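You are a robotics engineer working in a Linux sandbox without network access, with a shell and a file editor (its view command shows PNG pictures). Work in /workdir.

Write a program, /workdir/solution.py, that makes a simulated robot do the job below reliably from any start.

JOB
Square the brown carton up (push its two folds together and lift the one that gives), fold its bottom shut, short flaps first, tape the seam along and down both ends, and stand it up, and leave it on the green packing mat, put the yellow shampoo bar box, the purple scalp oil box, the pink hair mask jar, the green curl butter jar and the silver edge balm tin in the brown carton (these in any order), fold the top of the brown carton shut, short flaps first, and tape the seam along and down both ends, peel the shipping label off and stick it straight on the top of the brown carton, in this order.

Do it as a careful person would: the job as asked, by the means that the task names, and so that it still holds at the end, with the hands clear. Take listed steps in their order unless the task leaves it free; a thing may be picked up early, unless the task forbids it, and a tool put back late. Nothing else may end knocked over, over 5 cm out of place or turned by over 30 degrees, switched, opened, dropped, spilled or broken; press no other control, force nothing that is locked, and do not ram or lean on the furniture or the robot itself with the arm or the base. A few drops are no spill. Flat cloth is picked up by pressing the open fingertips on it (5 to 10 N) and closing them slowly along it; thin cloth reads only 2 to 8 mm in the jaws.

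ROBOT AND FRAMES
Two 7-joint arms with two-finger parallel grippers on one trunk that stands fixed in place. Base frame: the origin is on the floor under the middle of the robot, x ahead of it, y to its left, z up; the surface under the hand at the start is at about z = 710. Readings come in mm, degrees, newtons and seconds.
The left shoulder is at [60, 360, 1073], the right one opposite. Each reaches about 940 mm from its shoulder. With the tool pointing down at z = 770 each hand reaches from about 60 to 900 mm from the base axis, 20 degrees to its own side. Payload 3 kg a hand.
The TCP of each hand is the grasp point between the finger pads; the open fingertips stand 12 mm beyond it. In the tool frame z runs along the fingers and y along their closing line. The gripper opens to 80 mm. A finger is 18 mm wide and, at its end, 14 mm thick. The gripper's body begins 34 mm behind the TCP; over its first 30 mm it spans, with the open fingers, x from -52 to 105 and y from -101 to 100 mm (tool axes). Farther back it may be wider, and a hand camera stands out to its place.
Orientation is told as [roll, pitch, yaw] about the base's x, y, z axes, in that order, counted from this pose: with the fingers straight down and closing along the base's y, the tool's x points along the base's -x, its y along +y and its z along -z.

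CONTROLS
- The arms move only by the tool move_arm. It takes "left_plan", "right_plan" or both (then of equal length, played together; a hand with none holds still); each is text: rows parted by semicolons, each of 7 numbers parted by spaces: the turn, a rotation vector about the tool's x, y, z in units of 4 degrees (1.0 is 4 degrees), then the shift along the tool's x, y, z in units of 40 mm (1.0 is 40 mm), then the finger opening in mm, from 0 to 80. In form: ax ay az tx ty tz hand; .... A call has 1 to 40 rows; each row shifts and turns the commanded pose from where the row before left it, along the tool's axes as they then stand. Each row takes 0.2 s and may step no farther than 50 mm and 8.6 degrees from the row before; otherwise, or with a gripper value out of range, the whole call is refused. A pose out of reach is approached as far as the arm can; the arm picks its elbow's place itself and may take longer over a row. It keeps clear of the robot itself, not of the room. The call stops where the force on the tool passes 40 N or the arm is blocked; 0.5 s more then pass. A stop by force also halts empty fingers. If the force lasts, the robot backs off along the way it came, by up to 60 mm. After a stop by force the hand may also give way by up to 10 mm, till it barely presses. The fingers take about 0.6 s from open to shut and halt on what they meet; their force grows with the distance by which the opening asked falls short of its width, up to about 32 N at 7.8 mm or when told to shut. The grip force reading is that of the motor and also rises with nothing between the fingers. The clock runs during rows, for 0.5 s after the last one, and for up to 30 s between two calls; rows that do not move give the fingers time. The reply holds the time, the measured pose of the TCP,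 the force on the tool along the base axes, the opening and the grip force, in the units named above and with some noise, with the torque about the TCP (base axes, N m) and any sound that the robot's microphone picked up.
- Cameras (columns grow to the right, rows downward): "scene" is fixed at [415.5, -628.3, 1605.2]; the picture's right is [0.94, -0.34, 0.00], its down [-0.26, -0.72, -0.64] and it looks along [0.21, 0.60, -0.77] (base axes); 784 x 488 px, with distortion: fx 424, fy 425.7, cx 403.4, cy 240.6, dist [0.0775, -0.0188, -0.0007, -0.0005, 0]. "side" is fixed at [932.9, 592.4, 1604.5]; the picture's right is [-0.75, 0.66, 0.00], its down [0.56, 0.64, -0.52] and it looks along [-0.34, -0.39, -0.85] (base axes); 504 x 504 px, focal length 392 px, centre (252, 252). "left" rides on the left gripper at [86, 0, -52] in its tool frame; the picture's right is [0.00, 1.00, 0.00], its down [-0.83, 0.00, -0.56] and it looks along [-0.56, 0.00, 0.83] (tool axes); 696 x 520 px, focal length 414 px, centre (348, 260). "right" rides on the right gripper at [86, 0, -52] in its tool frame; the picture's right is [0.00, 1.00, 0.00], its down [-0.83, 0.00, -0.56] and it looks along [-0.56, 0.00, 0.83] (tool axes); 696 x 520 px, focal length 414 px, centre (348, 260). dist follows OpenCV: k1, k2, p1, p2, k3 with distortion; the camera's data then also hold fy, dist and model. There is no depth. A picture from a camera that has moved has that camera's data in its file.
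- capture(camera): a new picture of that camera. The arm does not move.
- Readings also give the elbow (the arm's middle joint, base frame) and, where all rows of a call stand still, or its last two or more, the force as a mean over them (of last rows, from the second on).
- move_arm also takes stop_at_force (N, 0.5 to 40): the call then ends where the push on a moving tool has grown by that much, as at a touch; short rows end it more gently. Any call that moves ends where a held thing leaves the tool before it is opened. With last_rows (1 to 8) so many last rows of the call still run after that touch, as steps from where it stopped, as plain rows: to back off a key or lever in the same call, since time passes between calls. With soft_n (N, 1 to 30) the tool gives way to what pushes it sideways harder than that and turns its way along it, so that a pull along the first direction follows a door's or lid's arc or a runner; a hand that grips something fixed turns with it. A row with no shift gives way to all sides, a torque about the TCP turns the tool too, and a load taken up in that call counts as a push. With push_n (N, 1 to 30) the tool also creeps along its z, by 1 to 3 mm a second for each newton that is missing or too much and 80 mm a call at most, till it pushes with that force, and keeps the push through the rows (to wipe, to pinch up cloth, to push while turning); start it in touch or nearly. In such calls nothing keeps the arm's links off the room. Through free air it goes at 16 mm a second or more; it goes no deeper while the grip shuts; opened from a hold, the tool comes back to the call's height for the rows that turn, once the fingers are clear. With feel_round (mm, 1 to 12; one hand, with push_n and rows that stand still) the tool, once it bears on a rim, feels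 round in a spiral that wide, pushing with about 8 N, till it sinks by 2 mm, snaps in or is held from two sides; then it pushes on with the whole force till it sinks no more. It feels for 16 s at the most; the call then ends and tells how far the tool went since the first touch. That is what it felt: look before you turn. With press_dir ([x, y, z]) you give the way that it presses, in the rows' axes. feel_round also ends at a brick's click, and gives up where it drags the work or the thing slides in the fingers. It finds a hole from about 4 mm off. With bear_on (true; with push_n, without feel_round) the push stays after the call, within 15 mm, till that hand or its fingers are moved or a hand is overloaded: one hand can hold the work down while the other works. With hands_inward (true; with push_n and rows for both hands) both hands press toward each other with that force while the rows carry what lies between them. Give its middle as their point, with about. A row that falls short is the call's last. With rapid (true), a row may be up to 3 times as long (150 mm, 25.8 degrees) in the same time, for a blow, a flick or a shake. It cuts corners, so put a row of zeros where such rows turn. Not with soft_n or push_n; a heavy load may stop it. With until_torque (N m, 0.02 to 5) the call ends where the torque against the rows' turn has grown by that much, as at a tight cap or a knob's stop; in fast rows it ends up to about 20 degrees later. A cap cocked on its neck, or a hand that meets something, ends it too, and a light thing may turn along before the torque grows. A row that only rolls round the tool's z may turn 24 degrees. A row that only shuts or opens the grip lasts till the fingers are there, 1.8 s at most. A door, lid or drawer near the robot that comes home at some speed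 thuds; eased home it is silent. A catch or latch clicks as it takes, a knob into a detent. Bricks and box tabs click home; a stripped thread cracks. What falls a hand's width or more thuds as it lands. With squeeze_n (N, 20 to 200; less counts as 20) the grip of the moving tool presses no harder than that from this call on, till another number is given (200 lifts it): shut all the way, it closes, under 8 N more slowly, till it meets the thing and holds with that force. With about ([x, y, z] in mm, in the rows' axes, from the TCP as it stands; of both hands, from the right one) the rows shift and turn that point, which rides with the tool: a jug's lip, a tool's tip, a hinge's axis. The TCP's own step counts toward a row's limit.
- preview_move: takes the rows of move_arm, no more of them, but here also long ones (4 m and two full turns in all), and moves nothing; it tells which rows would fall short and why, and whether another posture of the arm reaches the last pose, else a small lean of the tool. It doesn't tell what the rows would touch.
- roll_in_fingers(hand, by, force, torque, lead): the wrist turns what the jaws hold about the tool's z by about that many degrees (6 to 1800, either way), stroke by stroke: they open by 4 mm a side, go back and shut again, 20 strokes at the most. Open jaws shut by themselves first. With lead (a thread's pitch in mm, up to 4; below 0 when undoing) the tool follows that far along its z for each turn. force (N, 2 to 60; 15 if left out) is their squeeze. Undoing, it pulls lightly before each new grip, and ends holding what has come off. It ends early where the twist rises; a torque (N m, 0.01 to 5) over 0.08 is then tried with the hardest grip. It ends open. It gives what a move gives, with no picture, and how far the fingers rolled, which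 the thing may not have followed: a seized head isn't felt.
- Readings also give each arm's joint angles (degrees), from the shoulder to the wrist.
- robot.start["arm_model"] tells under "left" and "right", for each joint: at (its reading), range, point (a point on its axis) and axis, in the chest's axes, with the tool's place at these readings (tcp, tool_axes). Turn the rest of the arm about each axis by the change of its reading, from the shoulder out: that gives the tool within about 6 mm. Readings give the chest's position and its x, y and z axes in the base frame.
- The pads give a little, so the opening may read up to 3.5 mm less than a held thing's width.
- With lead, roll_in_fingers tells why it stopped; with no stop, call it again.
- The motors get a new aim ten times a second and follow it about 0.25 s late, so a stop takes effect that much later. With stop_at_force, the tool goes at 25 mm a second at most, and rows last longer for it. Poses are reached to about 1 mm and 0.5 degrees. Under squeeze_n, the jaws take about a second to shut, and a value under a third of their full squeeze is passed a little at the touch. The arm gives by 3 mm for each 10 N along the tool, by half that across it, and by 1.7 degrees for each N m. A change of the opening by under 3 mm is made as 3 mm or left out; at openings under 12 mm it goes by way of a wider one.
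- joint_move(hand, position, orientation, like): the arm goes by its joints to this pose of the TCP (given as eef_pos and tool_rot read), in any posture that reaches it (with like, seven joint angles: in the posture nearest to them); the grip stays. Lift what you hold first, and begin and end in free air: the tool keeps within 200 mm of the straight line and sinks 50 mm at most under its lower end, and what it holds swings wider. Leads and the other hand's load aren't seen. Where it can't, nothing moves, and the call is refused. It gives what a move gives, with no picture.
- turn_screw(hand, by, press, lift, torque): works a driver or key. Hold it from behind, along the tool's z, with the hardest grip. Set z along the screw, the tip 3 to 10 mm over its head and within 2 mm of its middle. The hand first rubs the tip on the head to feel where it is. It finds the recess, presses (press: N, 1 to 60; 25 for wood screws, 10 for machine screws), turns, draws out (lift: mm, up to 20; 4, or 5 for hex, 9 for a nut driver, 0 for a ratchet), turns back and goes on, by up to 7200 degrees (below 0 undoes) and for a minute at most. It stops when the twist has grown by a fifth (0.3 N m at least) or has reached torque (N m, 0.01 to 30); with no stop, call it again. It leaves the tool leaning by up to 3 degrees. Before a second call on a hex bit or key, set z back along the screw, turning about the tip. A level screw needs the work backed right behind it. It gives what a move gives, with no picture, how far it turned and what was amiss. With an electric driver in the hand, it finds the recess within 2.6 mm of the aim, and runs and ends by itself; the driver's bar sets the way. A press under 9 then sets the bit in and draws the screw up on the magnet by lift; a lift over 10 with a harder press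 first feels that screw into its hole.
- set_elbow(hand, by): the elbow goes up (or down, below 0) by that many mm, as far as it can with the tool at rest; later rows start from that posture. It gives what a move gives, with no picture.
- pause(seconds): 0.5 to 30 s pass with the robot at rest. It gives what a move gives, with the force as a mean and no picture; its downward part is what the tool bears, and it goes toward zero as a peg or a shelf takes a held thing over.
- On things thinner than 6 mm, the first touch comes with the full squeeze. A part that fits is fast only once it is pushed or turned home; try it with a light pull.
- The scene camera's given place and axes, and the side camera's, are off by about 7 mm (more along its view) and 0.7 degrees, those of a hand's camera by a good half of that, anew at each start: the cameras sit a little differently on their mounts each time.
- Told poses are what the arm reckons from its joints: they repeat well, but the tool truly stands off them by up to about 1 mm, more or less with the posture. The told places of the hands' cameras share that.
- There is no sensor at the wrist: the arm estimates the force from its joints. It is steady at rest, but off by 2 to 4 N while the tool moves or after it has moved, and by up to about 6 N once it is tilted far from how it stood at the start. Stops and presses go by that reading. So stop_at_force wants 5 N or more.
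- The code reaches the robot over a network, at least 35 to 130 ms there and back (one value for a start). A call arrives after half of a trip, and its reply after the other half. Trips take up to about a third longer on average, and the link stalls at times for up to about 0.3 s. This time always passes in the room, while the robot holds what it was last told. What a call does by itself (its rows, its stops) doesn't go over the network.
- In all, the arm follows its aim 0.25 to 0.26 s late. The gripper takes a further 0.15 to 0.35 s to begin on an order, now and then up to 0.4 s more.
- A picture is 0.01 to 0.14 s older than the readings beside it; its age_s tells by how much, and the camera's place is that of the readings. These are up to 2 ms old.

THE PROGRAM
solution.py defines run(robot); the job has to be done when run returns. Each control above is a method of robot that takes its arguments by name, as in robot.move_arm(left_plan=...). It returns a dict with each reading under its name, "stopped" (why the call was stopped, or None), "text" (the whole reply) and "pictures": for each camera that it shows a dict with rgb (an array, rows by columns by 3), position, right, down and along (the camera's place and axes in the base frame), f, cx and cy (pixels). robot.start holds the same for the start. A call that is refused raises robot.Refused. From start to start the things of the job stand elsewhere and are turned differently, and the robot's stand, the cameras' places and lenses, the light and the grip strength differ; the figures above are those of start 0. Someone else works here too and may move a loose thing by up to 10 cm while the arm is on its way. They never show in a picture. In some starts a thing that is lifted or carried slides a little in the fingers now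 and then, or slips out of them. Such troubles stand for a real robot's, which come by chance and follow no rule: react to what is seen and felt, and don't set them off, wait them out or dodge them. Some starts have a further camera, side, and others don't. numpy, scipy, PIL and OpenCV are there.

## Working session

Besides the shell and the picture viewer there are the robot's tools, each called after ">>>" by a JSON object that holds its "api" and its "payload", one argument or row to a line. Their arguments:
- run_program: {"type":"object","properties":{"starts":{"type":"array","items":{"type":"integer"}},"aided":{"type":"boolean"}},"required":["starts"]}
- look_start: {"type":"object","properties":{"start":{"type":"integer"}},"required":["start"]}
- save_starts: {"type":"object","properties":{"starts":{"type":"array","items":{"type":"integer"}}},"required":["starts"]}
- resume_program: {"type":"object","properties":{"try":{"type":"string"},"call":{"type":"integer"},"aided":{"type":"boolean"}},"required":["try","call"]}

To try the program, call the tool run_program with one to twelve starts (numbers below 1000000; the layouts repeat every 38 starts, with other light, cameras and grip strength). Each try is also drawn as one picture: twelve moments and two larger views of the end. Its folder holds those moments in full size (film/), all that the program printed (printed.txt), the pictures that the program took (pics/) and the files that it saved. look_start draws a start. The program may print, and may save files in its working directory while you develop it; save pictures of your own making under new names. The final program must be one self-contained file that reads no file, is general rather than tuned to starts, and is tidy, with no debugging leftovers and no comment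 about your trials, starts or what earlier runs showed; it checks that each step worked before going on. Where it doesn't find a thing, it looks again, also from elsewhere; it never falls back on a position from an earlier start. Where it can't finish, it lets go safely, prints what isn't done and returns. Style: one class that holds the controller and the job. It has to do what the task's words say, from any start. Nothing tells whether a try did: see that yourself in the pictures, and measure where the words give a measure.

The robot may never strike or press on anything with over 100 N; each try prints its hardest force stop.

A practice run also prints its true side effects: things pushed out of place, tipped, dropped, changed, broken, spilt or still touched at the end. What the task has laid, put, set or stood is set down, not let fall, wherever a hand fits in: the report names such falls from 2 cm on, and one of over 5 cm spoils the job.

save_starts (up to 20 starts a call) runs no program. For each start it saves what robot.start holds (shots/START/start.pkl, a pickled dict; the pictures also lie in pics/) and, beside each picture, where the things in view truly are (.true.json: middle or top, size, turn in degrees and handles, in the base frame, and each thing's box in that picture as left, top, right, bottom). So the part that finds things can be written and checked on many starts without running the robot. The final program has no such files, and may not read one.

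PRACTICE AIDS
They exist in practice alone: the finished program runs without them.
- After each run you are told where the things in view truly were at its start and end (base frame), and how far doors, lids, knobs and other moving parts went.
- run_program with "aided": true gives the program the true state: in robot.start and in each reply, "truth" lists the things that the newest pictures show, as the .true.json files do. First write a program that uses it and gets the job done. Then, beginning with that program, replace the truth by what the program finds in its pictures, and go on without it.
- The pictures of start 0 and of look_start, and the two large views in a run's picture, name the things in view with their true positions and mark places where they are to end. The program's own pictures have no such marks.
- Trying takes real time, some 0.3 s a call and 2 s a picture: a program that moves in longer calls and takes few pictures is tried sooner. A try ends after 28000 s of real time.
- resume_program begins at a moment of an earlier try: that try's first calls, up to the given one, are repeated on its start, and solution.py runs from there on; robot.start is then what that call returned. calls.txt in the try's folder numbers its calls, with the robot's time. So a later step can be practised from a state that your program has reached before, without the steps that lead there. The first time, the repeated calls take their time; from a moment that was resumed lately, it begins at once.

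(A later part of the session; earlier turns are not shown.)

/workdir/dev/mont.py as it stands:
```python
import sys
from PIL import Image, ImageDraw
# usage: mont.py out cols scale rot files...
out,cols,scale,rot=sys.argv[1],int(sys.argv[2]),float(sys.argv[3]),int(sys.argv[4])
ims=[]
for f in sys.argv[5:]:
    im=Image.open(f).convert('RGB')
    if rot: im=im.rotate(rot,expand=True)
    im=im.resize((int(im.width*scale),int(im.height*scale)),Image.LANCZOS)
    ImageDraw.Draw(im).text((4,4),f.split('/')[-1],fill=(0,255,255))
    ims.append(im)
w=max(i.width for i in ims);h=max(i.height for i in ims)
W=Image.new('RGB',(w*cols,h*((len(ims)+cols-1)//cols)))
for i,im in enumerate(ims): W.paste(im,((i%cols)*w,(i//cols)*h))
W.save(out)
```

```bash
cd /workdir; cat src/a_geo.py; cat src/z_dev.py
```

```text
"""Erect, fill, tape and label a carton with two arms. Lengths are in mm, angles in degrees, forces in N."""
import contextlib
import itertools
import re
from types import SimpleNamespace

import cv2
import numpy as np
from scipy import ndimage
from scipy.optimize import least_squares
from scipy.spatial.transform import Rotation

HANDS = ('left', 'right')
SIDES = (1, -1)
DOWN = np.diag([-1.0, 1.0, -1.0, 1.0])
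SHOULDER = np.array([60.0, 360.0, 1073.0])

TABLE, MAT = 710.0, 712.0
MAT_HALF = np.array([145.0, 200.0])

# The carton between its creases: half length, half width, wall height, flap length and board thickness.
LONG, WIDE, WALL, FLAP, BOARD = 105.0, 75.0, 101.0, 75.0, 3.5
FLAT_HALF = np.array([WALL / 2 + FLAP, LONG + WIDE])
FLUTE_PITCH = 7.6
# Height of the upper long creases over the mat, by which end is up.
CREASE = {'bottom': 176.7, 'top': 102.7}
HEIGHT = CREASE['bottom'] + BOARD / 2

# Its shapes: the end that is up, and how far its short and its long flaps are folded in.
FLAT, LYING, ON_SIDE = 'flat', 'lying', 'on its side'
TUBE, BOTTOM_SHORTS, BOTTOM_ROOF, BOTTOM_SHUT = (('bottom', *a) for a in ((0, 0), (90, 0), (90, 52), (90, 90)))
UPRIGHT, SPREAD, OPEN_WIDE, TOP_SHORTS, TOP_ROOF = (('top', *a) for a in ((0, 0), (4, -12), (-82, -12), (62, -10), (90, 52)))

# Length, width (across the jaws) and height.
GOODS = {'silver tin': (50, 50, 28), 'yellow box': (68, 50, 30), 'pink jar': (52, 52, 42),
         'purple box': (90, 34, 34), 'green jar': (52, 52, 42)}
# Heights, from the middle, of the plainest edges that run round a jar and the tin.
RINGS = {'jar': (21, 7, -21), 'tin': (14, 1, -10)}
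# Place along the carton, sideways tilt of the hand, and lowest height of the TCP.
SLOTS = {'silver tin': (-58, -15, 762), 'yellow box': (58, 15, 762), 'pink jar': (-3, -3, 762),
         'purple box': (-3, -3, 789), 'green jar': (56, 8, 785)}
RESTS_ON = {'purple box': 'pink jar', 'green jar': 'yellow box'}
LEAN = 13.0

inv = np.linalg.inv
norm = np.linalg.norm


def shift(x, y, z):
    T = np.eye(4)
    T[:3, 3] = x, y, z
    return T


def turn(axis, degrees):
    T = np.eye(4)
    T[:3, :3] = Rotation.from_euler(axis, degrees, degrees=True).as_matrix()
    return T


def rx(a):
    return turn('x', a)


def ry(a):
    return turn('y', a)


def rz(a):
    return turn('z', a)


def sind(a):
    return np.sin(np.radians(a))


def cosd(a):
    return np.cos(np.radians(a))


def wrap(a, period=360):
    return (a + period / 2) % period - period / 2


def yaw_of(T):
    return np.degrees(np.arctan2(T[1, 0], T[0, 0]))


def facing(T, yaw):
    """This place of a thing with two like ends, or that place turned round: whichever is nearer to this yaw."""
    return T if abs(wrap(yaw_of(T) - yaw)) <= 90 else T @ rz(180)


def apart(A, B):
    return norm(A[:2, 3] - B[:2, 3])


def on_mat(x, y, yaw=0.0):
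    return shift(x, y, MAT) @ rz(yaw)


def apply(T, points):
    return np.asarray(points, float) @ T[:3, :3].T + T[:3, 3]


def angle_between(A, B):
    return np.degrees(Rotation.from_matrix(A[:3, :3].T @ B[:3, :3]).magnitude())


def is_near(A, B):
    return norm(A[:3, 3] - B[:3, 3]) < 8 and angle_between(A, B) < 6


def blend(A, B, t):
    T = shift(*(A[:3, 3] * (1 - t) + B[:3, 3] * t))
    T[:3, :3] = A[:3, :3] @ Rotation.from_rotvec(t * Rotation.from_matrix(A[:3, :3].T @ B[:3, :3]).as_rotvec()).as_matrix()
    return T


def raised(T, dz):
    return shift(0, 0, dz) @ T


def edgewise(side, tilt=0.0):
    """Fingers side by side along x, camera outward, the hand leaning toward its own side."""
    return rx(-side * tilt) @ rz(-side * 90) @ DOWN


def touch(point, normal, R):
    """The pose with orientation R whose leading fingertip edge lies on a surface at this point."""
    corner = min((R[:3, :3] @ [x, 0, 12] for x in (-9, 9)), key=lambda c: c @ normal)
    return shift(*(np.asarray(point, float) - corner)) @ R


def outer_face(frame, side, half, angle, radius, tilt, gap=0.0, along=0.0):
    """Fingertips on the outside of a flap that hinges at y = side * half and is folded in by this angle."""
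    normal = np.array([0, cosd(angle), sind(angle)])
    point = np.array([along, half - radius * sind(angle), radius * cosd(angle)]) + (BOARD + gap) * normal
    return frame @ rz(90 - 90 * side) @ touch(point, normal, edgewise(1, tilt))


def inner_face(frame, side, angle, gap=0.0, radius=55.0):
    """Fingertips on the inside of a short flap that is bent outward by this angle."""
    normal = np.array([0, -cosd(angle), sind(angle)])
    point = np.array([0, LONG + radius * sind(angle), radius * cosd(angle)]) + gap * normal
    return frame @ rz(90 - 90 * side) @ touch(point, normal, edgewise(1, max(angle - 90, 0) / 3))


def short_push(frame, side, angle, gap=0.0, radius=42.0):
    """One finger on a short flap, the other outside the wall, so that the flap can go deep into the carton."""
    y = LONG - radius * sind(angle) + (BOARD + gap) * cosd(angle)
    z = radius * cosd(angle) + (BOARD + gap) * sind(angle)
    return frame @ shift(22, side * y, z) @ rx(-side * 5) @ shift(0, side * (54 if angle < 85 else 42), 12) @ DOWN


def long_pinch(frame, side, height=62.0, spread=0.0):
    """The jaws over a long flap that is bent outward by spread."""
    return frame @ rz(90 - 90 * side) @ shift(-55, WIDE + BOARD / 2, 0) @ rx(-spread) @ shift(0, 0, height) @ DOWN


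def lower_tip(frame, x, z, opening=0.0, slope=70.0):
    """The right hand sloping down along the frame's x, with the tip of its lower finger at this place."""
    return frame @ shift(x, 0, z) @ ry(slope - 90) @ shift(opening / 2, 0, 12) @ edgewise(-1)


def grasp(place, yaw, lean, tilt):
    return shift(*place[:3, 3]) @ rz(yaw) @ ry(lean) @ rx(tilt) @ DOWN


def shoulder_of(hand):
    return SHOULDER[:2] * [1, SIDES[HANDS.index(hand)]]


def bearing_of(hand, place):
    x, y = place[:2, 3] - shoulder_of(hand)
    return float(np.degrees(np.arctan2(y, x)))


def wrist_allows(place, yaw):
    """Whether the left hand can turn to this yaw there."""
    return -195 < yaw - bearing_of('left', place) < 105


def balls_at(T, balls):
    """Balls are rows of x, y, z and radius."""
    balls = np.array(balls, float)
    return np.c_[apply(T, balls[:, :3]), balls[:, 3]]


def hand_balls(T, opening):
    balls = [(0, s * (opening / 2 + y), z, r) for s in SIDES for y, z, r in ((7, 4, 9), (8, -9, 10), (12, -22, 12))]
    balls += [(0, y, z, 22) for y in np.linspace(-81, 81, 7) for z in (-54, -92)]
    balls += [(-38, 0, -63, 18), (93, 0, -66, 21), (55, 0, -85, 14), (0, 0, -135, 46), (0, 0, -175, 48), (0, 0, -215, 52)]
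    return balls_at(T, balls)


def arm_balls(T, opening=80):
    """Rough balls around the left hand, its wrist and its forearm; None when out of reach."""
    axis = T[:3, 2]
    wrist = T[:3, 3] - 207 * axis
    out = wrist - SHOULDER
    out -= axis * (out @ axis)
    joint = wrist - 88 * out / norm(out)
    line = joint - SHOULDER
    reach = norm(line)
    if not 260 < reach < 716:
        return None
    line /= reach
    up = np.array([0, 0, 1.0]) - line * line[2]
    ahead = (reach ** 2 + 327 ** 2 - 393 ** 2) / (2 * reach)
    elbow = SHOULDER + ahead * line + np.sqrt(327 ** 2 - ahead ** 2) * up / norm(up)
    if (joint - elbow) @ axis < -0.35 * 393:
        return None
    arm = [np.r_[joint + t * (elbow - joint), 64] for t in (0, 0.2, 0.4, 0.6)] + [np.r_[(joint + wrist) / 2, 56]]
    return np.vstack([hand_balls(T, opening), arm])


def clearance(balls, frame, half):
    """Least distance from the balls to the box with this middle and these half sizes."""
    d = np.abs(apply(inv(frame), balls[:, :3])) - half
    return (norm(np.maximum(d, 0), axis=1) + np.minimum(d.max(1), 0) - balls[:, 3]).min()


# The tape gun in its own frame (lying, x from the handle to the roller), and that frame when it stands on its roller.
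# The hand leans back until the handle lies against its camera, so that the gun cannot droop in the jaws.
GUN_HANDLE = shift(-39, -17, 0)
GUN_GRIP = GUN_HANDLE @ DOWN @ ry(-17.5)
GUN_ROLLER = np.array([142.0, -52.0, 0.0])
GUN_BALLS = ([(x, -17, 0, 18) for x in range(-138, -20, 28)] + [(142, -52, z, 13) for z in (-18, 0, 18)] + [(100, -20, 0, 32)]
             + [(35 + 28 * cosd(a), 9 + 28 * sind(a), 0, 34) for a in range(0, 360, 45)])
GUN_UPRIGHT = np.array([[0, -1, 0, 0], [0, 0, 1, 0], [-1, 0, 0, 0], [0, 0, 0, 1.0]])

FEEDER_MIDDLE = np.array([26.0, 0.0])
FEEDER_TOP = 785.0


def taping(seam, u, z, lean=0.0, roller=GUN_ROLLER):
    """The right hand with the gun's roller at u along the seam, which runs toward the robot, and z above it."""
    slew = np.clip(0.05 * seam[1, 3], 0, 3) * np.clip(u / LONG, -1, 1)
    return seam @ shift(u, 0, z) @ rz(slew) @ GUN_UPRIGHT @ rz(lean) @ shift(*-roller) @ GUN_GRIP

import pickle, sys, traceback
NAMES = {'silver tin': 'silver edge balm tin', 'yellow box': 'yellow shampoo bar box', 'pink jar': 'pink hair mask jar', 'purple box': 'purple scalp oil box', 'green jar': 'green curl butter jar'}
def r1(v, n=0): return str(np.round(np.asarray(v, float), n).tolist() if n else np.round(np.asarray(v, float)).astype(int).tolist()).replace(' ', '')
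class Aided(Packer):
    """logs only; truth (if any) is never used for control"""
    count = 0
    def __init__(s, robot):
        super().__init__(robot); s.logf = open('log.txt', 'w'); s.known = {}; s.fresh = {}; s.calls = 0; s.learn()
    def moment(s, h): return np.array(s.now[h + '_moment'])
    def log(s, *a): print(*a, file=s.logf, flush=True)
    def learn(s, reply=None):
        s.fresh = {t['name']: t for t in (reply or s.now).get('truth') or []}
        for n, t in s.fresh.items():
            if n in s.known and 'carton' not in n and 'gun' not in n and 'centre' in t and t['centre'][2] < 750 and s.known[n]['centre'][2] < 750 and norm(np.subtract(t['centre'], s.known[n]['centre'])) > 5:
                s.log('MOVED', n, r1(s.known[n]['centre']), r1(t['centre']), t.get('tilt'))
        s.known.update(s.fresh)
    def state(s):
        d = s.fresh; c = d.get('brown carton'); g = d.get('red tape gun')
        o = ['C%s y%.0f t%.0f' % (r1(c['centre']), c['yaw'], c['tilt'])] if c else []
        o += sorted(''.join(w[0] for w in n.split()[2:]) + '=%.0f' % t['now'] for n, t in d.items() if 'now' in t and abs(t['now']) > 1.5 and n[13:] not in ('back wall',))
        if g and g['centre'][2] > 741: o.append('G%s t%.0f' % (r1(g['centre']), g['tilt']))
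        g = d.get('shipping label')
        if g and abs(g['centre'][2] - 785) > 1: o.append('LAB%s y%.0f t%.0f' % (r1(g['centre']), g['yaw'], g['tilt']))
        return ' '.join(o)
    def where(s):
        f = sys._getframe(2)
        while f.f_code.co_name in ('move', 'go', 'pair', 'roll', '<lambda>', 'wait', 'note', 'lift', 'travel', '<listcomp>', 'look_from', 'look_down', 'picture'): f = f.f_back
        return '%s:%d' % (f.f_code.co_name, f.f_lineno)
    def note(s, reply):
        super().note(reply); s.learn(); s.calls += 1
        extra = [l for l in reply['text'].split('\n') if not l.startswith(('left_', 'right_', 'time', 'chest', 'left joints', 'right joints', 'stops so', 'pict', 'truth'))]
        s.log('%4.0f #%d %-18s' % (reply['time_s'], s.calls, s.where()), ' | '.join('%s F%s M%s o%.1f' % (r1(reply[h + '_eef_pos']), r1(s.force(h)), r1(s.moment(h)[1], 2), s.opening(h)) for h in HANDS), s.state(), ' '.join(extra)[:200])
        if sys._getframe(1).f_code.co_name == 'travel': s.log('      JM', s.was, '->', r1(reply['left_joint angles']), r1(reply['right_joint angles']), '%.1f' % (reply['time_s'] - s.t0))
        if s.where().startswith(('put_gun_back', 'raise_elbow')): s.log('      elbow', r1(reply['right_elbow']), r1(reply['right_joint angles']))
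        s.was = r1(reply['left_joint angles']) + r1(reply['right_joint angles']); s.t0 = reply['time_s']
        if reply['stopped'] and 'as much as was asked' not in reply['text'] or 'short' in reply['text']:
            s.log('      q', r1(reply['left_joint angles']), r1(reply['right_joint angles']))
    def shot(s, cam, tag):
        r = s.robot.capture(camera=cam); s.learn(r); p = r['pictures'][cam]; s.calls += 1
        s.count += 1; name = '%03d_%s_%s' % (s.count, tag.replace('_', '-').replace(' ', '-'), cam)
        cv2.imwrite(name + '.png', np.asarray(p['rgb'])[:, :, ::-1])
        pickle.dump({'pic': {k: p[k] for k in p if k != 'rgb'}, 'truth': r.get('truth'), 'tool': {h: s.tool(h) for h in HANDS}, 'guess': s.carton, 'shape': s.shape, 'mat': s.mat, 'mounts': s.mounts,
                     'state': {k: v for k, v in vars(s).items() if k in ('mat', 'mounts', 'carton', 'shape', 'skew', 'gun', 'gun_home', 'label', 'goods', 'sizes', 'packed', 'vacated', 'handled')}, 'call': s.calls}, open(name + '.pkl', 'wb'))
        return p
    def picture(s, hand):
        view = read_picture(s.shot(hand, s.where().split(':')[0]), hand); view.pose = view.told @ s.mounts[hand]
        return view
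    def see_carton(s, *shapes):
        old = s.carton; r = super().see_carton(*shapes)
        s.log('LOOK %d' % s.count, s.shape, r1(s.carton[:2, 3]), '%.1f' % yaw_of(s.carton), 'skew %.0f' % s.skew, 'off', r1((s.carton - old)[:2, 3]), '%.0f' % wrap(yaw_of(s.carton) - yaw_of(old), 180), s.state())
        return r
    def follow_carton(s):
        old = s.carton; super().follow_carton(); s.log('FOLLOW', r1((s.carton - old)[:2, 3], 1), '%.1f' % wrap(yaw_of(s.carton) - yaw_of(old)))
    def seek(s, hand, name, *a):
        n0 = s.count; r = super().seek(hand, name, *a); t = s.known.get({'tape gun': 'red tape gun', 'label': 'shipping label'}.get(name) or NAMES[name])
        s.log('SEEK %d' % s.count, name, s.count - n0, r1(r[0][:3, 3]), '%.0f' % yaw_of(r[0]), 'tilt %.0f' % np.degrees(np.arccos(min(r[0][2, 2], 1))), r[1:], 'err %s' % r1(r[0][:2, 3] - t['centre'][:2], 1) if t else '')
        return r
    def until(s, done, action, tries=3):
        def act():
            try: action()
            except RuntimeError as e:
                at = [(f.name, f.lineno) for f in traceback.extract_tb(e.__traceback__)[1:] if f.name not in ('<lambda>', 'go', 'pair', 'until', 'act')][:3]
                s.log('TROUBLE', e, at); print('%.0f' % s.now['time_s'], str(e)[:110].replace('a hand did not get where it was sent', ''), at[-1]); raise
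        def check():
            ok = done()
            if not ok and done.__name__ not in ('<lambda>',) or not ok and action.__name__ not in ('erect', '<lambda>', 'grab'): s.log('UNDONE', action.__name__); print('%.0f' % s.now['time_s'], 'undone', action.__name__)
            return ok
        super().until(check, act, tries)
    def survey(s):
        super().survey(); t = s.known.get('green packing mat')
        s.log('MAT', r1(s.mat, 1), t and t['top'])
def run(robot):
    b = Aided(robot); b.run()
    b.log('END', r1(b.mat, 1), [r1(M[:3, 3], 1) for M in b.mounts.values()])
    b.shot('scene', 'end')
```

View /tmp/c0.png

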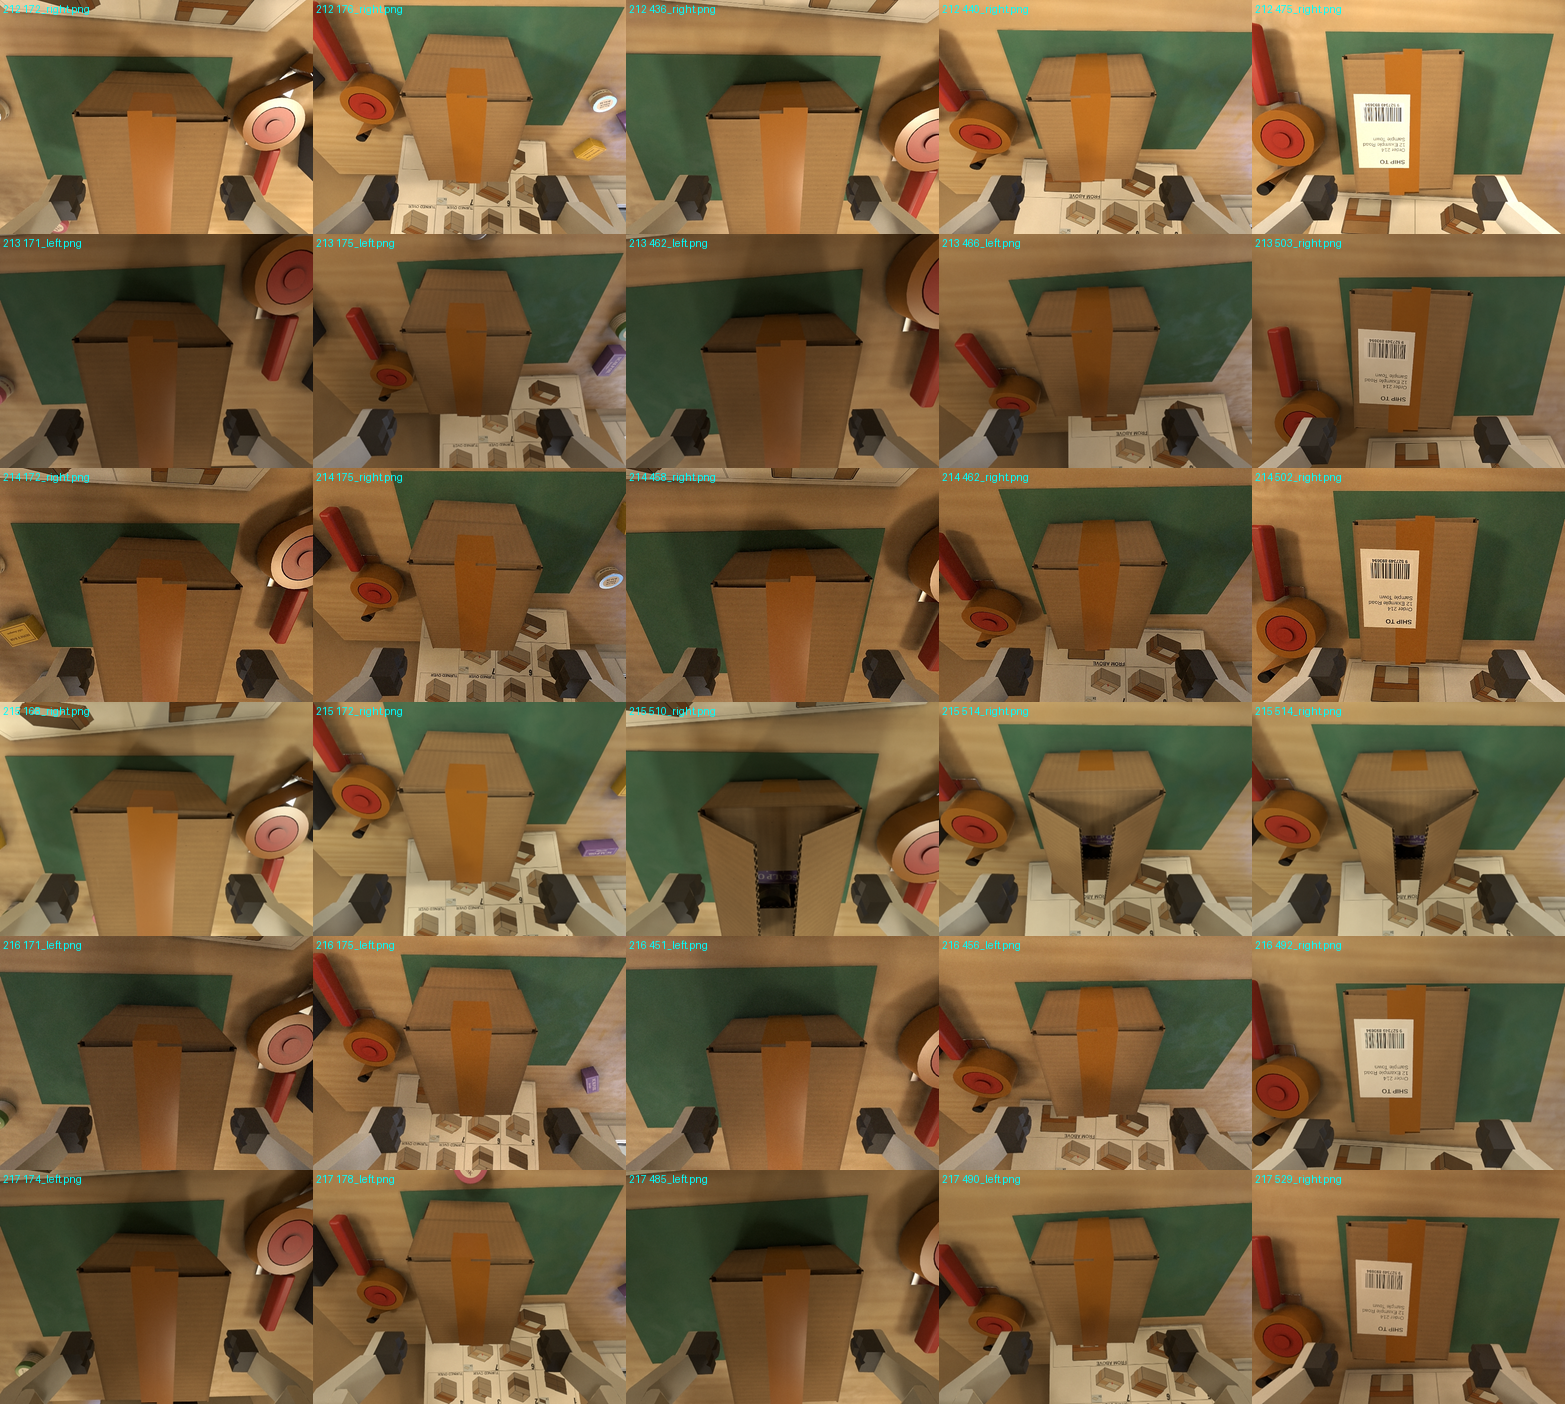

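View /tmp/c1.png

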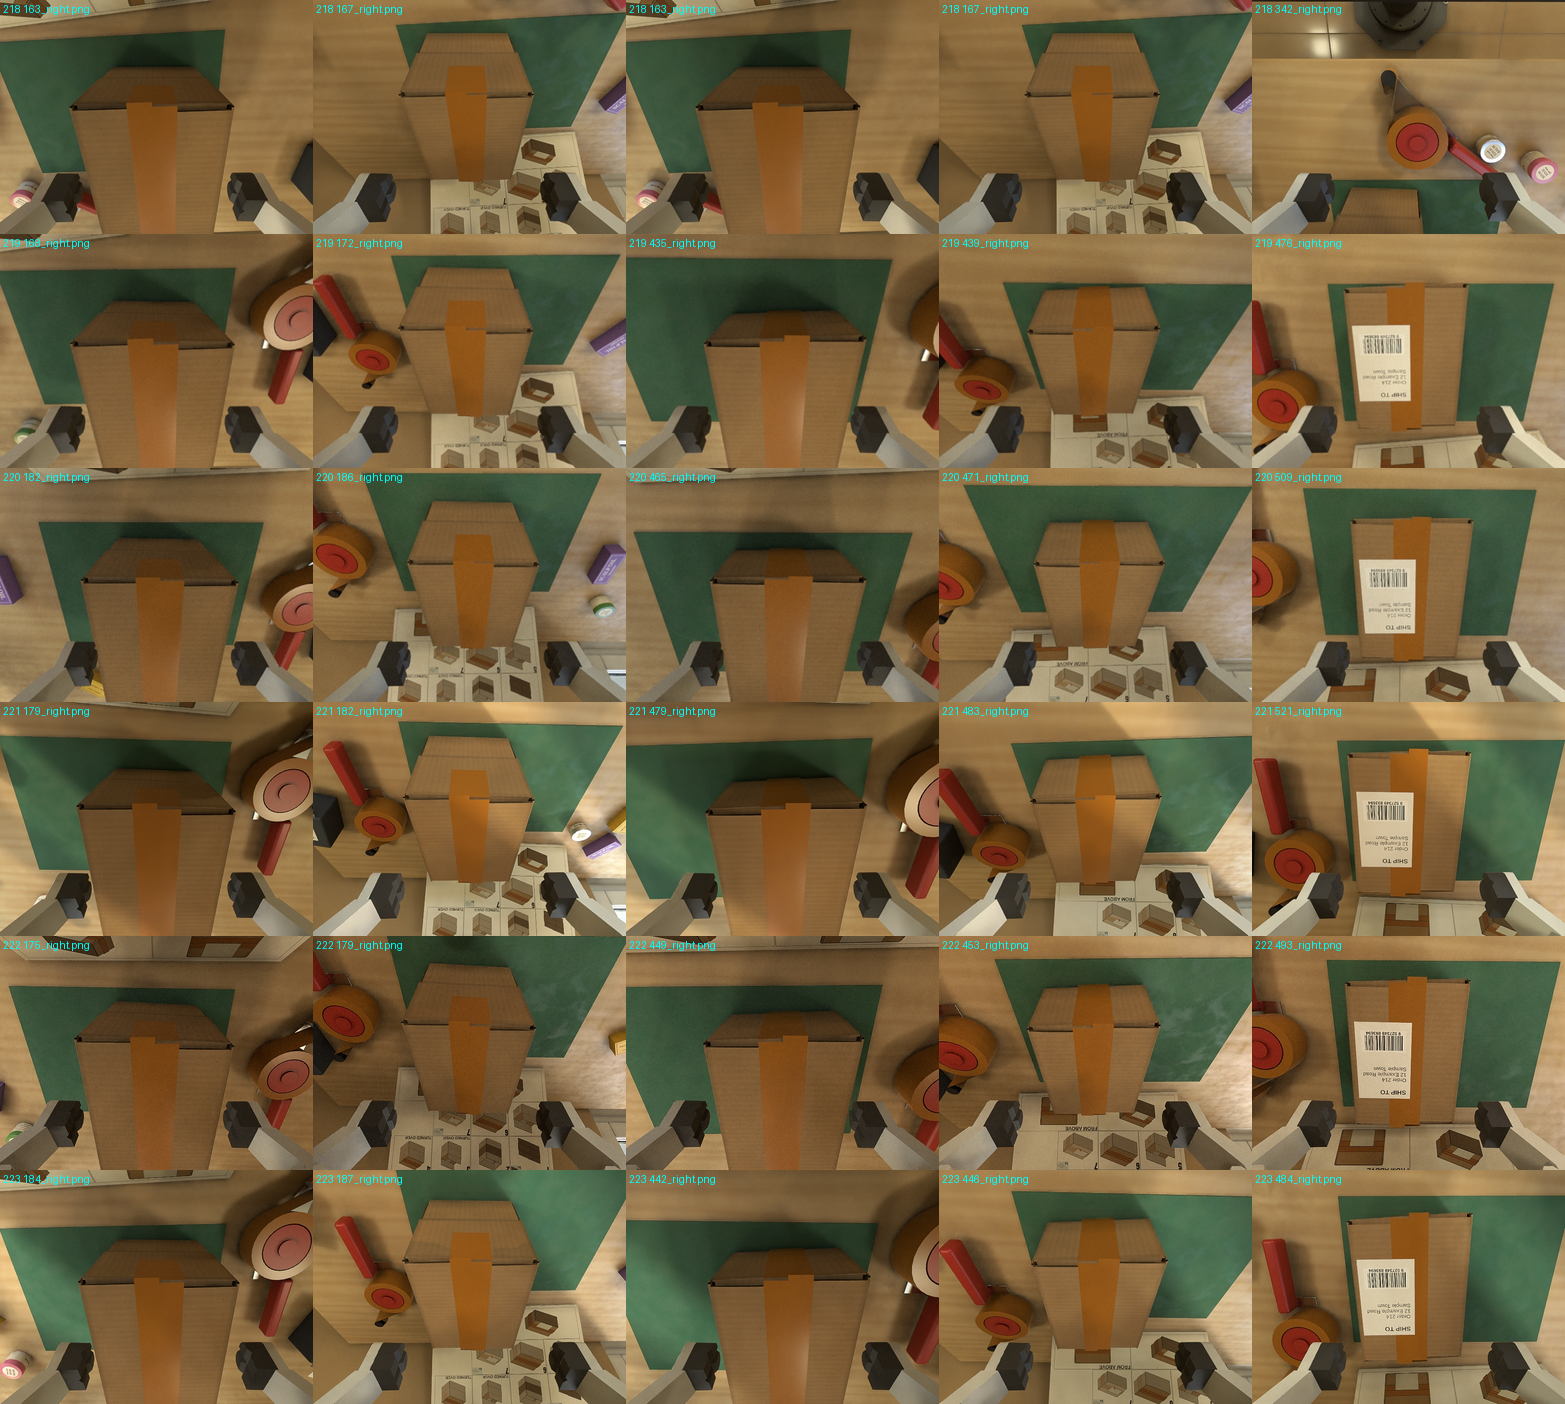

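```bash
cd /workdir; head -c 600 runs/095_start215/calls.txt; echo; wc -l runs/095_start215/calls.txt; sed -n 385,440p runs/095_start215/calls.txt | cut -c1-200; ls runs/095_start215/pics | tail -60 | grep png | tr '\n' ' '; cat runs/095_start215/printed.txt | head -30
```

```text
1 2.4 s move_arm
2 2.5 s capture
3 4.9 s move_arm
4 5.0 s capture
5 7.3 s move_arm
6 7.4 s capture
7 9.8 s move_arm
8 9.9 s capture
9 14.5 s move_arm
10 17.0 s move_arm
11 17.1 s capture
12 18.9 s move_arm
13 19.0 s capture
14 22.5 s move_arm
15 22.6 s capture
16 23.9 s move_arm
17 27.1 s move_arm
18 27.2 s capture
19 27.3 s capture
20 29.9 s move_arm
21 31.1 s move_arm
22 32.7 s move_arm
23 34.7 s move_arm
24 35.9 s move_arm
25 37.5 s move_arm
26 39.1 s move_arm
27 39.2 s capture
28 39.3 s capture
29 41.7 s move_arm
30 43.1 s move_arm
31 45.1 s move_arm
32 47.9 s move_arm
33 50.7 s move_arm
3
469 runs/095_start215/calls.txt
385 721.4 s move_arm
386 723.0 s move_arm
387 724.8 s move_arm
388 726.4 s joint_move
389 726.5 s capture
390 728.0 s move_arm
391 728.1 s capture
392 730.9 s move_arm
393 733.0 s move_arm
394 734.6 s pause
395 736.0 s move_arm
396 737.0 s move_arm
397 738.6 s move_arm
398 740.4 s move_arm
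399 740.5 s capture
400 742.0 s move_arm
401 742.1 s capture
402 745.0 s move_arm
403 747.2 s move_arm
404 748.8 s pause
405 750.2 s move_arm
406 751.4 s move_arm
407 752.9 s move_arm
408 754.5 s pause
409 755.5 s move_arm
410 756.7 s move_arm
411 759.7 s move_arm
412 759.8 s capture
413 759.9 s capture
414 763.4 s move_arm
415 763.5 s capture
416 764.5 s move_arm
417 767.7 s move_arm
418 770.9 s move_arm
419 771.0 s capture
420 771.8 s move_arm
421 775.0 s move_arm
422 778.2 s move_arm
423 779.7 s joint_move
424 779.8 s capture
425 781.4 s move_arm
426 781.5 s capture
427 784.5 s move_arm
428 786.6 s move_arm
429 788.2 s pause
430 789.6 s move_arm
431 790.6 s move_arm
432 792.2 s move_arm
433 794.0 s move_arm
434 794.0 s capture
435 795.6 s move_arm
436 795.6 s capture
437 798.4 s move_arm
438 800.6 s move_arm
439 802.2 s pause
440 803.6 s move_arm
379_right.png 381_right.png 390_right.png 392_right.png 400_right.png 402_right.png 414_left.png 415_right.png 417_right.png 421_right.png 425_right.png 427_right.png 436_right.png 438_right.png 447_right.png 449_right.png 460_left.png 461_right.png 463_right.png 468_right.png 473_right.png 475_right.png 483_right.png 485_right.png 493_right.png 495_right.png 507_left.png 508_right.png 510_right.png 514_right.png Interrupted, as the hand missed the tape gun.
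Interrupted, as the hand missed the tape gun.
Interrupted, as the hand missed the tape gun.
Interrupted, as the hand missed the tape gun.
Interrupted, as the hand missed the tape gun.
Interrupted, as the hand missed the tape gun.
Interrupted, as the hand missed the tape gun.
Interrupted, as the hand missed the tape gun.
Interrupted, as the hand missed the tape gun.
Interrupted, as the hand missed the tape gun.
Interrupted, as the hand missed the tape gun.
Interrupted, as the hand missed the tape gun.
Stopped, as the hand missed the tape gun. Not done: tape the top, stick the label on, leave the carton on the mat.
```

```bash
cd /workdir; sed -n 125,185p runs/095_start218/calls.txt | cut -c1-200; cat runs/095_start218/printed.txt | head -30; cat dev/x11.py; cat dev/mk.sh
```

```text
125 237.9 s move_arm
126 240.9 s move_arm
127 242.4 s pause
128 243.8 s move_arm
129 245.0 s move_arm
130 249.8 s move_arm
131 249.9 s capture
132 250.0 s capture
133 253.5 s move_arm
134 253.6 s capture
135 256.8 s move_arm
136 260.0 s move_arm
137 262.6 s joint_move
138 262.7 s capture
139 265.9 s move_arm
140 269.1 s move_arm
141 269.2 s capture
142 270.4 s move_arm
143 270.5 s capture
144 272.3 s move_arm
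145 272.4 s capture
146 275.0 s move_arm
147 275.1 s capture
148 277.2 s move_arm
149 277.3 s capture
150 279.2 s move_arm
151 279.2 s capture
152 281.7 s move_arm
153 281.8 s capture
154 284.6 s move_arm
155 284.7 s capture
156 286.7 s move_arm
157 286.8 s capture
158 288.7 s move_arm
159 289.7 s joint_move
160 289.8 s capture
161 291.4 s move_arm
162 291.5 s capture
163 294.2 s move_arm
164 294.3 s capture
165 297.5 s move_arm
166 297.6 s capture
167 299.2 s move_arm
168 299.3 s capture
169 302.0 s move_arm
170 302.1 s capture
171 307.8 s move_arm
172 309.4 s pause
173 310.7 s move_arm
174 312.1 s move_arm
175 313.3 s move_arm
176 316.8 s move_arm
177 320.6 s joint_move
178 320.7 s capture
179 322.3 s move_arm
180 322.4 s capture
181 325.2 s move_arm
182 325.3 s capture
183 331.2 s move_arm
184 332.7 s pause
185 334.1 s move_arm
Interrupted, as a hand did not get where it was sent (stopped in row 2 (right hand): the held thing left the tool; the commanded pose is now the measured one).
Interrupted, as a hand did not get where it was sent (out of reach).
Interrupted, as a hand did not get where it was sent (out of reach).
Interrupted, as a hand did not get where it was sent (out of reach).
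Interrupted, as a hand did not get where it was sent (out of reach).
Interrupted, as a hand did not get where it was sent (out of reach).
Interrupted, as a hand did not get where it was sent (out of reach).
Interrupted, as a hand did not get where it was sent (out of reach).
Interrupted, as a hand did not get where it was sent (out of reach).
Interrupted, as a hand did not get where it was sent (out of reach).
Interrupted, as a hand did not get where it was sent (out of reach).
Interrupted, as a hand did not get where it was sent (out of reach).
Interrupted, as a hand did not get where it was sent (out of reach).
Stopped, as a hand did not get where it was sent (out of reach). Not done: tape the bottom, stand the carton up, put the goods in, fold the top, tape the top, stick the label on, leave the carton on the mat.
def run(robot):
    b = Aided(robot); b.__dict__.update(pickle.load(open('/workdir/runs/092_start179/029_see-carton_left.pkl', 'rb'))['state']); b.mat_views = [0] * 20
    b.see_carton(UPRIGHT, BOTTOM_SHUT, ON_SIDE); print(b.shape)
    b.turn_upright(); print(b.shape, b.carton[:2, 3])
    b.until(lambda: b.see_carton() == SPREAD, b.spread_longs); print(b.shape)
    b.shot('scene', 'end')
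#!/bin/bash
# dev/mk.sh [experiment.py] : solution.py = program + dev logging + experiment;  dev/mk.sh final : program only
cd /workdir
if [ "$1" = final ]; then cat src/a_geo.py src/b_vision.py src/c_job.py src/y_run.py > solution.py
else cat src/a_geo.py src/b_vision.py src/c_job.py src/z_dev.py $1 > solution.py; fi
python -c "import solution"
```

```bash
cd /workdir; sed -n 325,372p runs/095_start215/calls.txt | tr '\n' ';'; echo; sed -n 92,128p runs/095_start218/calls.txt | tr '\n' ';'; ls runs/095_start215/pics/*right.png | tail -34 | head -12 | tr '\n' ' '; python dev/mont.py /tmp/m.png 3 0.75 0 runs/095_start215/pics/379_right.png runs/095_start215/pics/381_right.png runs/095_start215/pics/390_right.png runs/095_start215/pics/392_right.png runs/095_start215/pics/493_right.png runs/095_start215/pics/495_right.png
```

```text
325 628.4 s move_arm;326 632.9 s pause;327 635.5 s move_arm;328 636.5 s move_arm;329 638.3 s move_arm;330 638.4 s capture;331 638.5 s capture;332 642.1 s move_arm;333 643.5 s joint_move;334 643.6 s capture;335 645.2 s move_arm;336 645.2 s capture;337 648.2 s move_arm;338 650.4 s move_arm;339 652.0 s pause;340 653.4 s move_arm;341 654.6 s move_arm;342 656.2 s move_arm;343 658.0 s move_arm;344 658.1 s capture;345 659.6 s move_arm;346 659.7 s capture;347 662.6 s move_arm;348 664.8 s move_arm;349 666.4 s pause;350 667.8 s move_arm;351 669.0 s move_arm;352 670.6 s move_arm;353 672.4 s move_arm;354 672.5 s capture;355 674.0 s move_arm;356 674.1 s capture;357 677.0 s move_arm;358 679.1 s move_arm;359 680.7 s pause;360 682.3 s move_arm;361 683.5 s move_arm;362 685.1 s move_arm;363 686.7 s pause;364 687.7 s move_arm;365 688.9 s move_arm;366 691.9 s move_arm;367 691.9 s capture;368 692.1 s capture;369 695.6 s move_arm;370 695.7 s capture;371 696.7 s move_arm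;372 699.9 s move_arm;
92 171.7 s move_arm;93 172.9 s move_arm;94 174.2 s move_arm;95 175.5 s move_arm;96 176.9 s move_arm;97 178.1 s move_arm;98 179.2 s move_arm;99 185.8 s move_arm;100 186.6 s move_arm;101 187.4 s move_arm;102 188.3 s move_arm;103 189.1 s move_arm;104 189.8 s move_arm;105 190.6 s move_arm;106 191.5 s move_arm;107 192.3 s move_arm;108 193.1 s move_arm;109 195.1 s move_arm;110 197.1 s move_arm;111 198.2 s move_arm;112 203.0 s move_arm;113 208.3 s move_arm;114 215.3 s move_arm;115 217.1 s move_arm;116 219.1 s move_arm;117 220.4 s move_arm;118 221.6 s move_arm;119 227.0 s move_arm;120 230.2 s move_arm;121 233.2 s move_arm;122 234.2 s move_arm;123 235.2 s move_arm;124 237.2 s move_arm;125 237.9 s move_arm;126 240.9 s move_arm;127 242.4 s pause;128 243.8 s move_arm;runs/095_start215/pics/315_right.png runs/095_start215/pics/323_right.png runs/095_start215/pics/332_right.png runs/095_start215/pics/342_right.png runs/095_start215/pics/353_right.png runs/095_start215/pics/363_right.png runs/095_start215/pics/376_right.png runs/095_start215/pics/379_right.png runs/095_start215/pics/381_right.png runs/095_start215/pics/390_right.png runs/095_start215/pics/392_right.png runs/095_start215/pics/400_right.png 
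```

View /tmp/m.png

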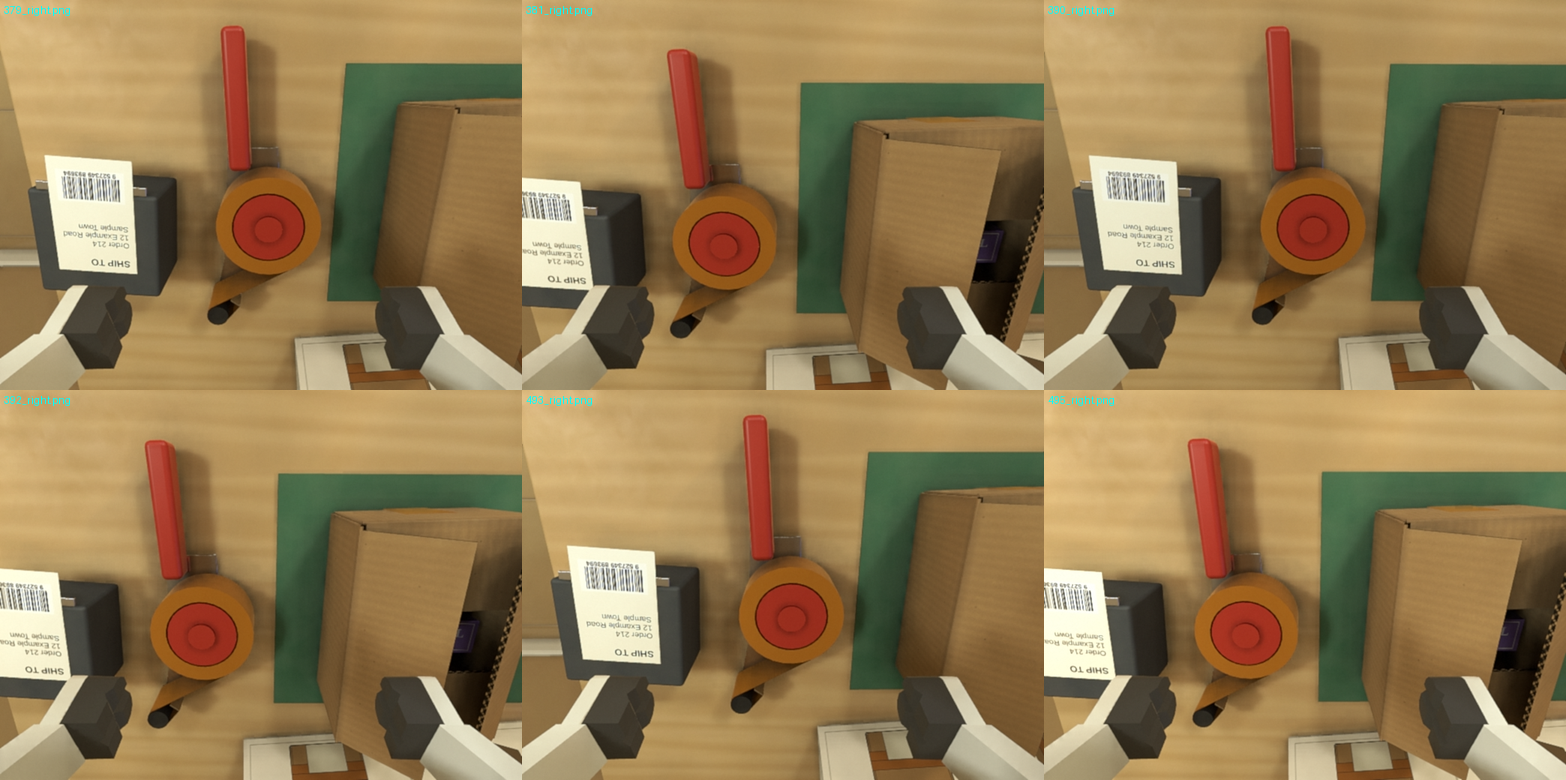

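```bash
cd /workdir; cat dev/y1.py; sed -n 1,60p src/b_vision.py; grep -n "def find_label" -A42 src/b_vision.py; cat runs/095_start215/pics/379_right.json | head -c 900
```

```text
import sys,glob,pickle; sys.path.insert(0,'/workdir')
from solution import *
def load(f):
    d=pickle.load(open(f,'rb')); p=dict(d['pic']); p['rgb']=cv2.imread(f[:-4]+'.png')[:,:,::-1]
    h=f[:-4].split('_')[-1]; v=read_picture(p,h); v.pose=v.told@d['mounts'][h]; return v,d
def true(d):
    T={t['name']:t for t in d['truth']}; c=T['brown carton']
    w=[t['now'] for n,t in T.items() if 'now' in t and n.endswith(('left wall','right wall'))]
    return c,T,w
if __name__=='__main__':
    v,d=load('/workdir/runs/078_start127/021_see-carton_right.pkl')
    for t in d['truth']:
        if 'carton' in t['name']: print({k:t[k] for k in t if k!='box'})


# ---------------------------------------------------------------------- pictures


def read_picture(picture, hand=None):
    """A hand camera's picture as brightness and two hues, all logarithmic so that the light only shifts them."""
    rgb = cv2.GaussianBlur(np.asarray(picture['rgb'], np.float32), (0, 0), 1.0)
    red, green, blue = np.moveaxis(np.log(rgb + 4), 2, 0)
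    told = shift(*picture['position'])
    told[:3, :3] = Rotation.from_matrix(np.c_[picture['right'], picture['down'], picture['along']]).as_matrix()
    rows, columns = np.indices(red.shape)
    fingers = (rows > picture['cy'] + 112) & (np.abs(columns - picture['cx']) > 108)
    warmth, tint = red - blue, 2 * green - red - blue
    wood = (warmth > 0.1) & (warmth < 1.1) & (np.abs(tint - 0.1) < 0.3) & ~fingers
    pale = warmth < np.median(warmth[wood] if wood.any() else warmth) - 0.1
    if wood.mean() > 0.1:
        # Colour cast and sheen are taken out by giving the table the same tint all over the picture.
        usual = np.median(tint[wood])
        local = cv2.medianBlur(np.uint8(np.where(wood, tint, usual)[::4, ::4] * 200 + 100), 41)
        tint = tint - (cv2.resize(np.float32(local), tint.shape[::-1]) - 100) / 200 + 0.15
    return SimpleNamespace(hand=hand, told=told, pose=told, f=picture['f'], centre=np.array([picture['cx'], picture['cy']]) - 0.5,
                           free=np.float32(~fingers), light=np.log(rgb.mean(2) + 4), warmth=warmth, tint=tint, pale=pale,
                           greenness=rgb[..., 1] - rgb[..., 0] + 0.01)


def all_of(*margins):
    """Evidence from -1 to 1 that all of these margins are positive."""
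    return np.clip(np.minimum.reduce(margins) / 0.08, -1, 1).astype(np.float32)


def colour(view, name):
    warmth, tint = view.warmth, view.tint
    if name == 'green':
        return all_of(tint - warmth * 0.8 + 0.05, tint - 0.25, warmth + 0.35)
    if name == 'yellow':
        return all_of(tint - 0.3, warmth - tint + 0.05)
    if name == 'purple':
        return all_of(-0.1 - tint, 0.3 - warmth)
    if name == 'pink':
        return all_of(-0.1 - tint, warmth + 0.4 * tint + 0.1, 1.05 - warmth)
    return all_of(-0.25 - tint, warmth - 0.9)


def project(view, points):
    local = apply(inv(view.pose), points)
    return (view.centre + view.f * local[..., :2] / np.maximum(local[..., 2:], 1)).astype(np.float32)


def sample(view, image, points):
    """The image where these points (rows by columns by 3) show; 0 outside it and behind the fingers."""
    pixels = project(view, points)
    inside = cv2.remap(view.free, pixels, None, cv2.INTER_LINEAR) > 0.99
    return cv2.remap(np.float32(image), pixels, None, cv2.INTER_LINEAR) * inside


def plan_view(view, image, middle, half, z, scale=1.0):
    """The image laid out on the level plane at height z: rows along x, columns along y, scale mm apart."""
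    corner = np.asarray(middle, float)[:2] - half
    size = np.int32(2 * np.ones(2) * half / scale) + 1
383:def find_label(view, middle):
384-    """How plainly a bright label shows on the dark feeder (about 1 at best), and its place."""
385-    plan = plan_view(view, view.light - np.median(view.light), middle, 320, FEEDER_TOP, 3.0)
386-    margins = [rectangle((-20, 80), (43, 55)), rectangle((-20, 80), (-55, -43)), rectangle((62, 80), (-55, 55))]
387-    found = []
388-    for yaw in range(-180, 180, 6):
389-        label, *around = (mean_under(plan, plan.values, apply(rz(yaw), r)) for r in [rectangle((-54, 54), (-35, 35))] + margins)
390-        found.append((*peak(plan, label - np.max(around, 0)), yaw))
391-    contrast, spot, yaw = max(found, key=lambda f: f[0])
392-    return contrast / 1.2, fit_label(view, shift(*spot, FEEDER_TOP) @ rz(yaw))[1]
393-
394-
395-def find_box(view, name, middle, half, floor):
396-    """How well the best outline of this box matches its colour (up to 1), the middle of its top, and its size as it lies."""
397-    evidence = cv2.morphologyEx(colour(view, name.split()[0]), cv2.MORPH_CLOSE, np.ones((7, 7)))
398-    rough = plan_view(view, evidence, middle, half, floor + 25, 3.0)
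399-    _, spot = peak(rough, mean_under(rough, np.maximum(rough.values, 0), disc(26)))
400-    plan = plan_view(view, evidence, spot, 90, floor + 25)
401-    fits = []
402-    for size in {s for s in itertools.permutations(GOODS[name]) if s[0] >= s[1]}:
403-        def parts(p):
404-            return placed(shift(*p[:2], floor) @ rz(p[2]), [cuboid(*np.outer(size[:2], (-0.5, 0.5)), (0, size[2]))])
405-
406-        tries = [climb(lambda p: cover([plan], parts(p)), (*spot, yaw), (8, 8, 16), 5) for yaw in (0, 60, 120)]
407-        _, p = max(tries, key=lambda t: t[0])
408-        fits.append((match([plan], parts(p)) - 0.06 * (size != GOODS[name]), shift(*p[:2], floor + size[2]) @ rz(p[2]), size))
409-    return max(fits, key=lambda f: f[0])
410-
411-
412-def slopes_of(images):
413-    return [(cv2.Sobel(c, -1, 0, 1) + 1j * cv2.Sobel(c, -1, 1, 0)) / 8 for c in images]
414-
415-
416-def edges_of(slopes, spread=1):
417-    """Complex numbers whose size, up to 1, tells how plain an edge is, and whose angle is twice that of its normal."""
418-    def spread_out(values):
419-        return cv2.blur(np.float32(values), (spread, spread))
420-
421-    doubled, power = sum(s ** 2 for s in slopes), sum(np.abs(s) ** 2 for s in slopes)
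422-    return (spread_out(doubled.real) + 1j * spread_out(doubled.imag)) / (spread_out(power) + 0.02 ** 2)
423-
424-
425-def own_colour(view, name):
```

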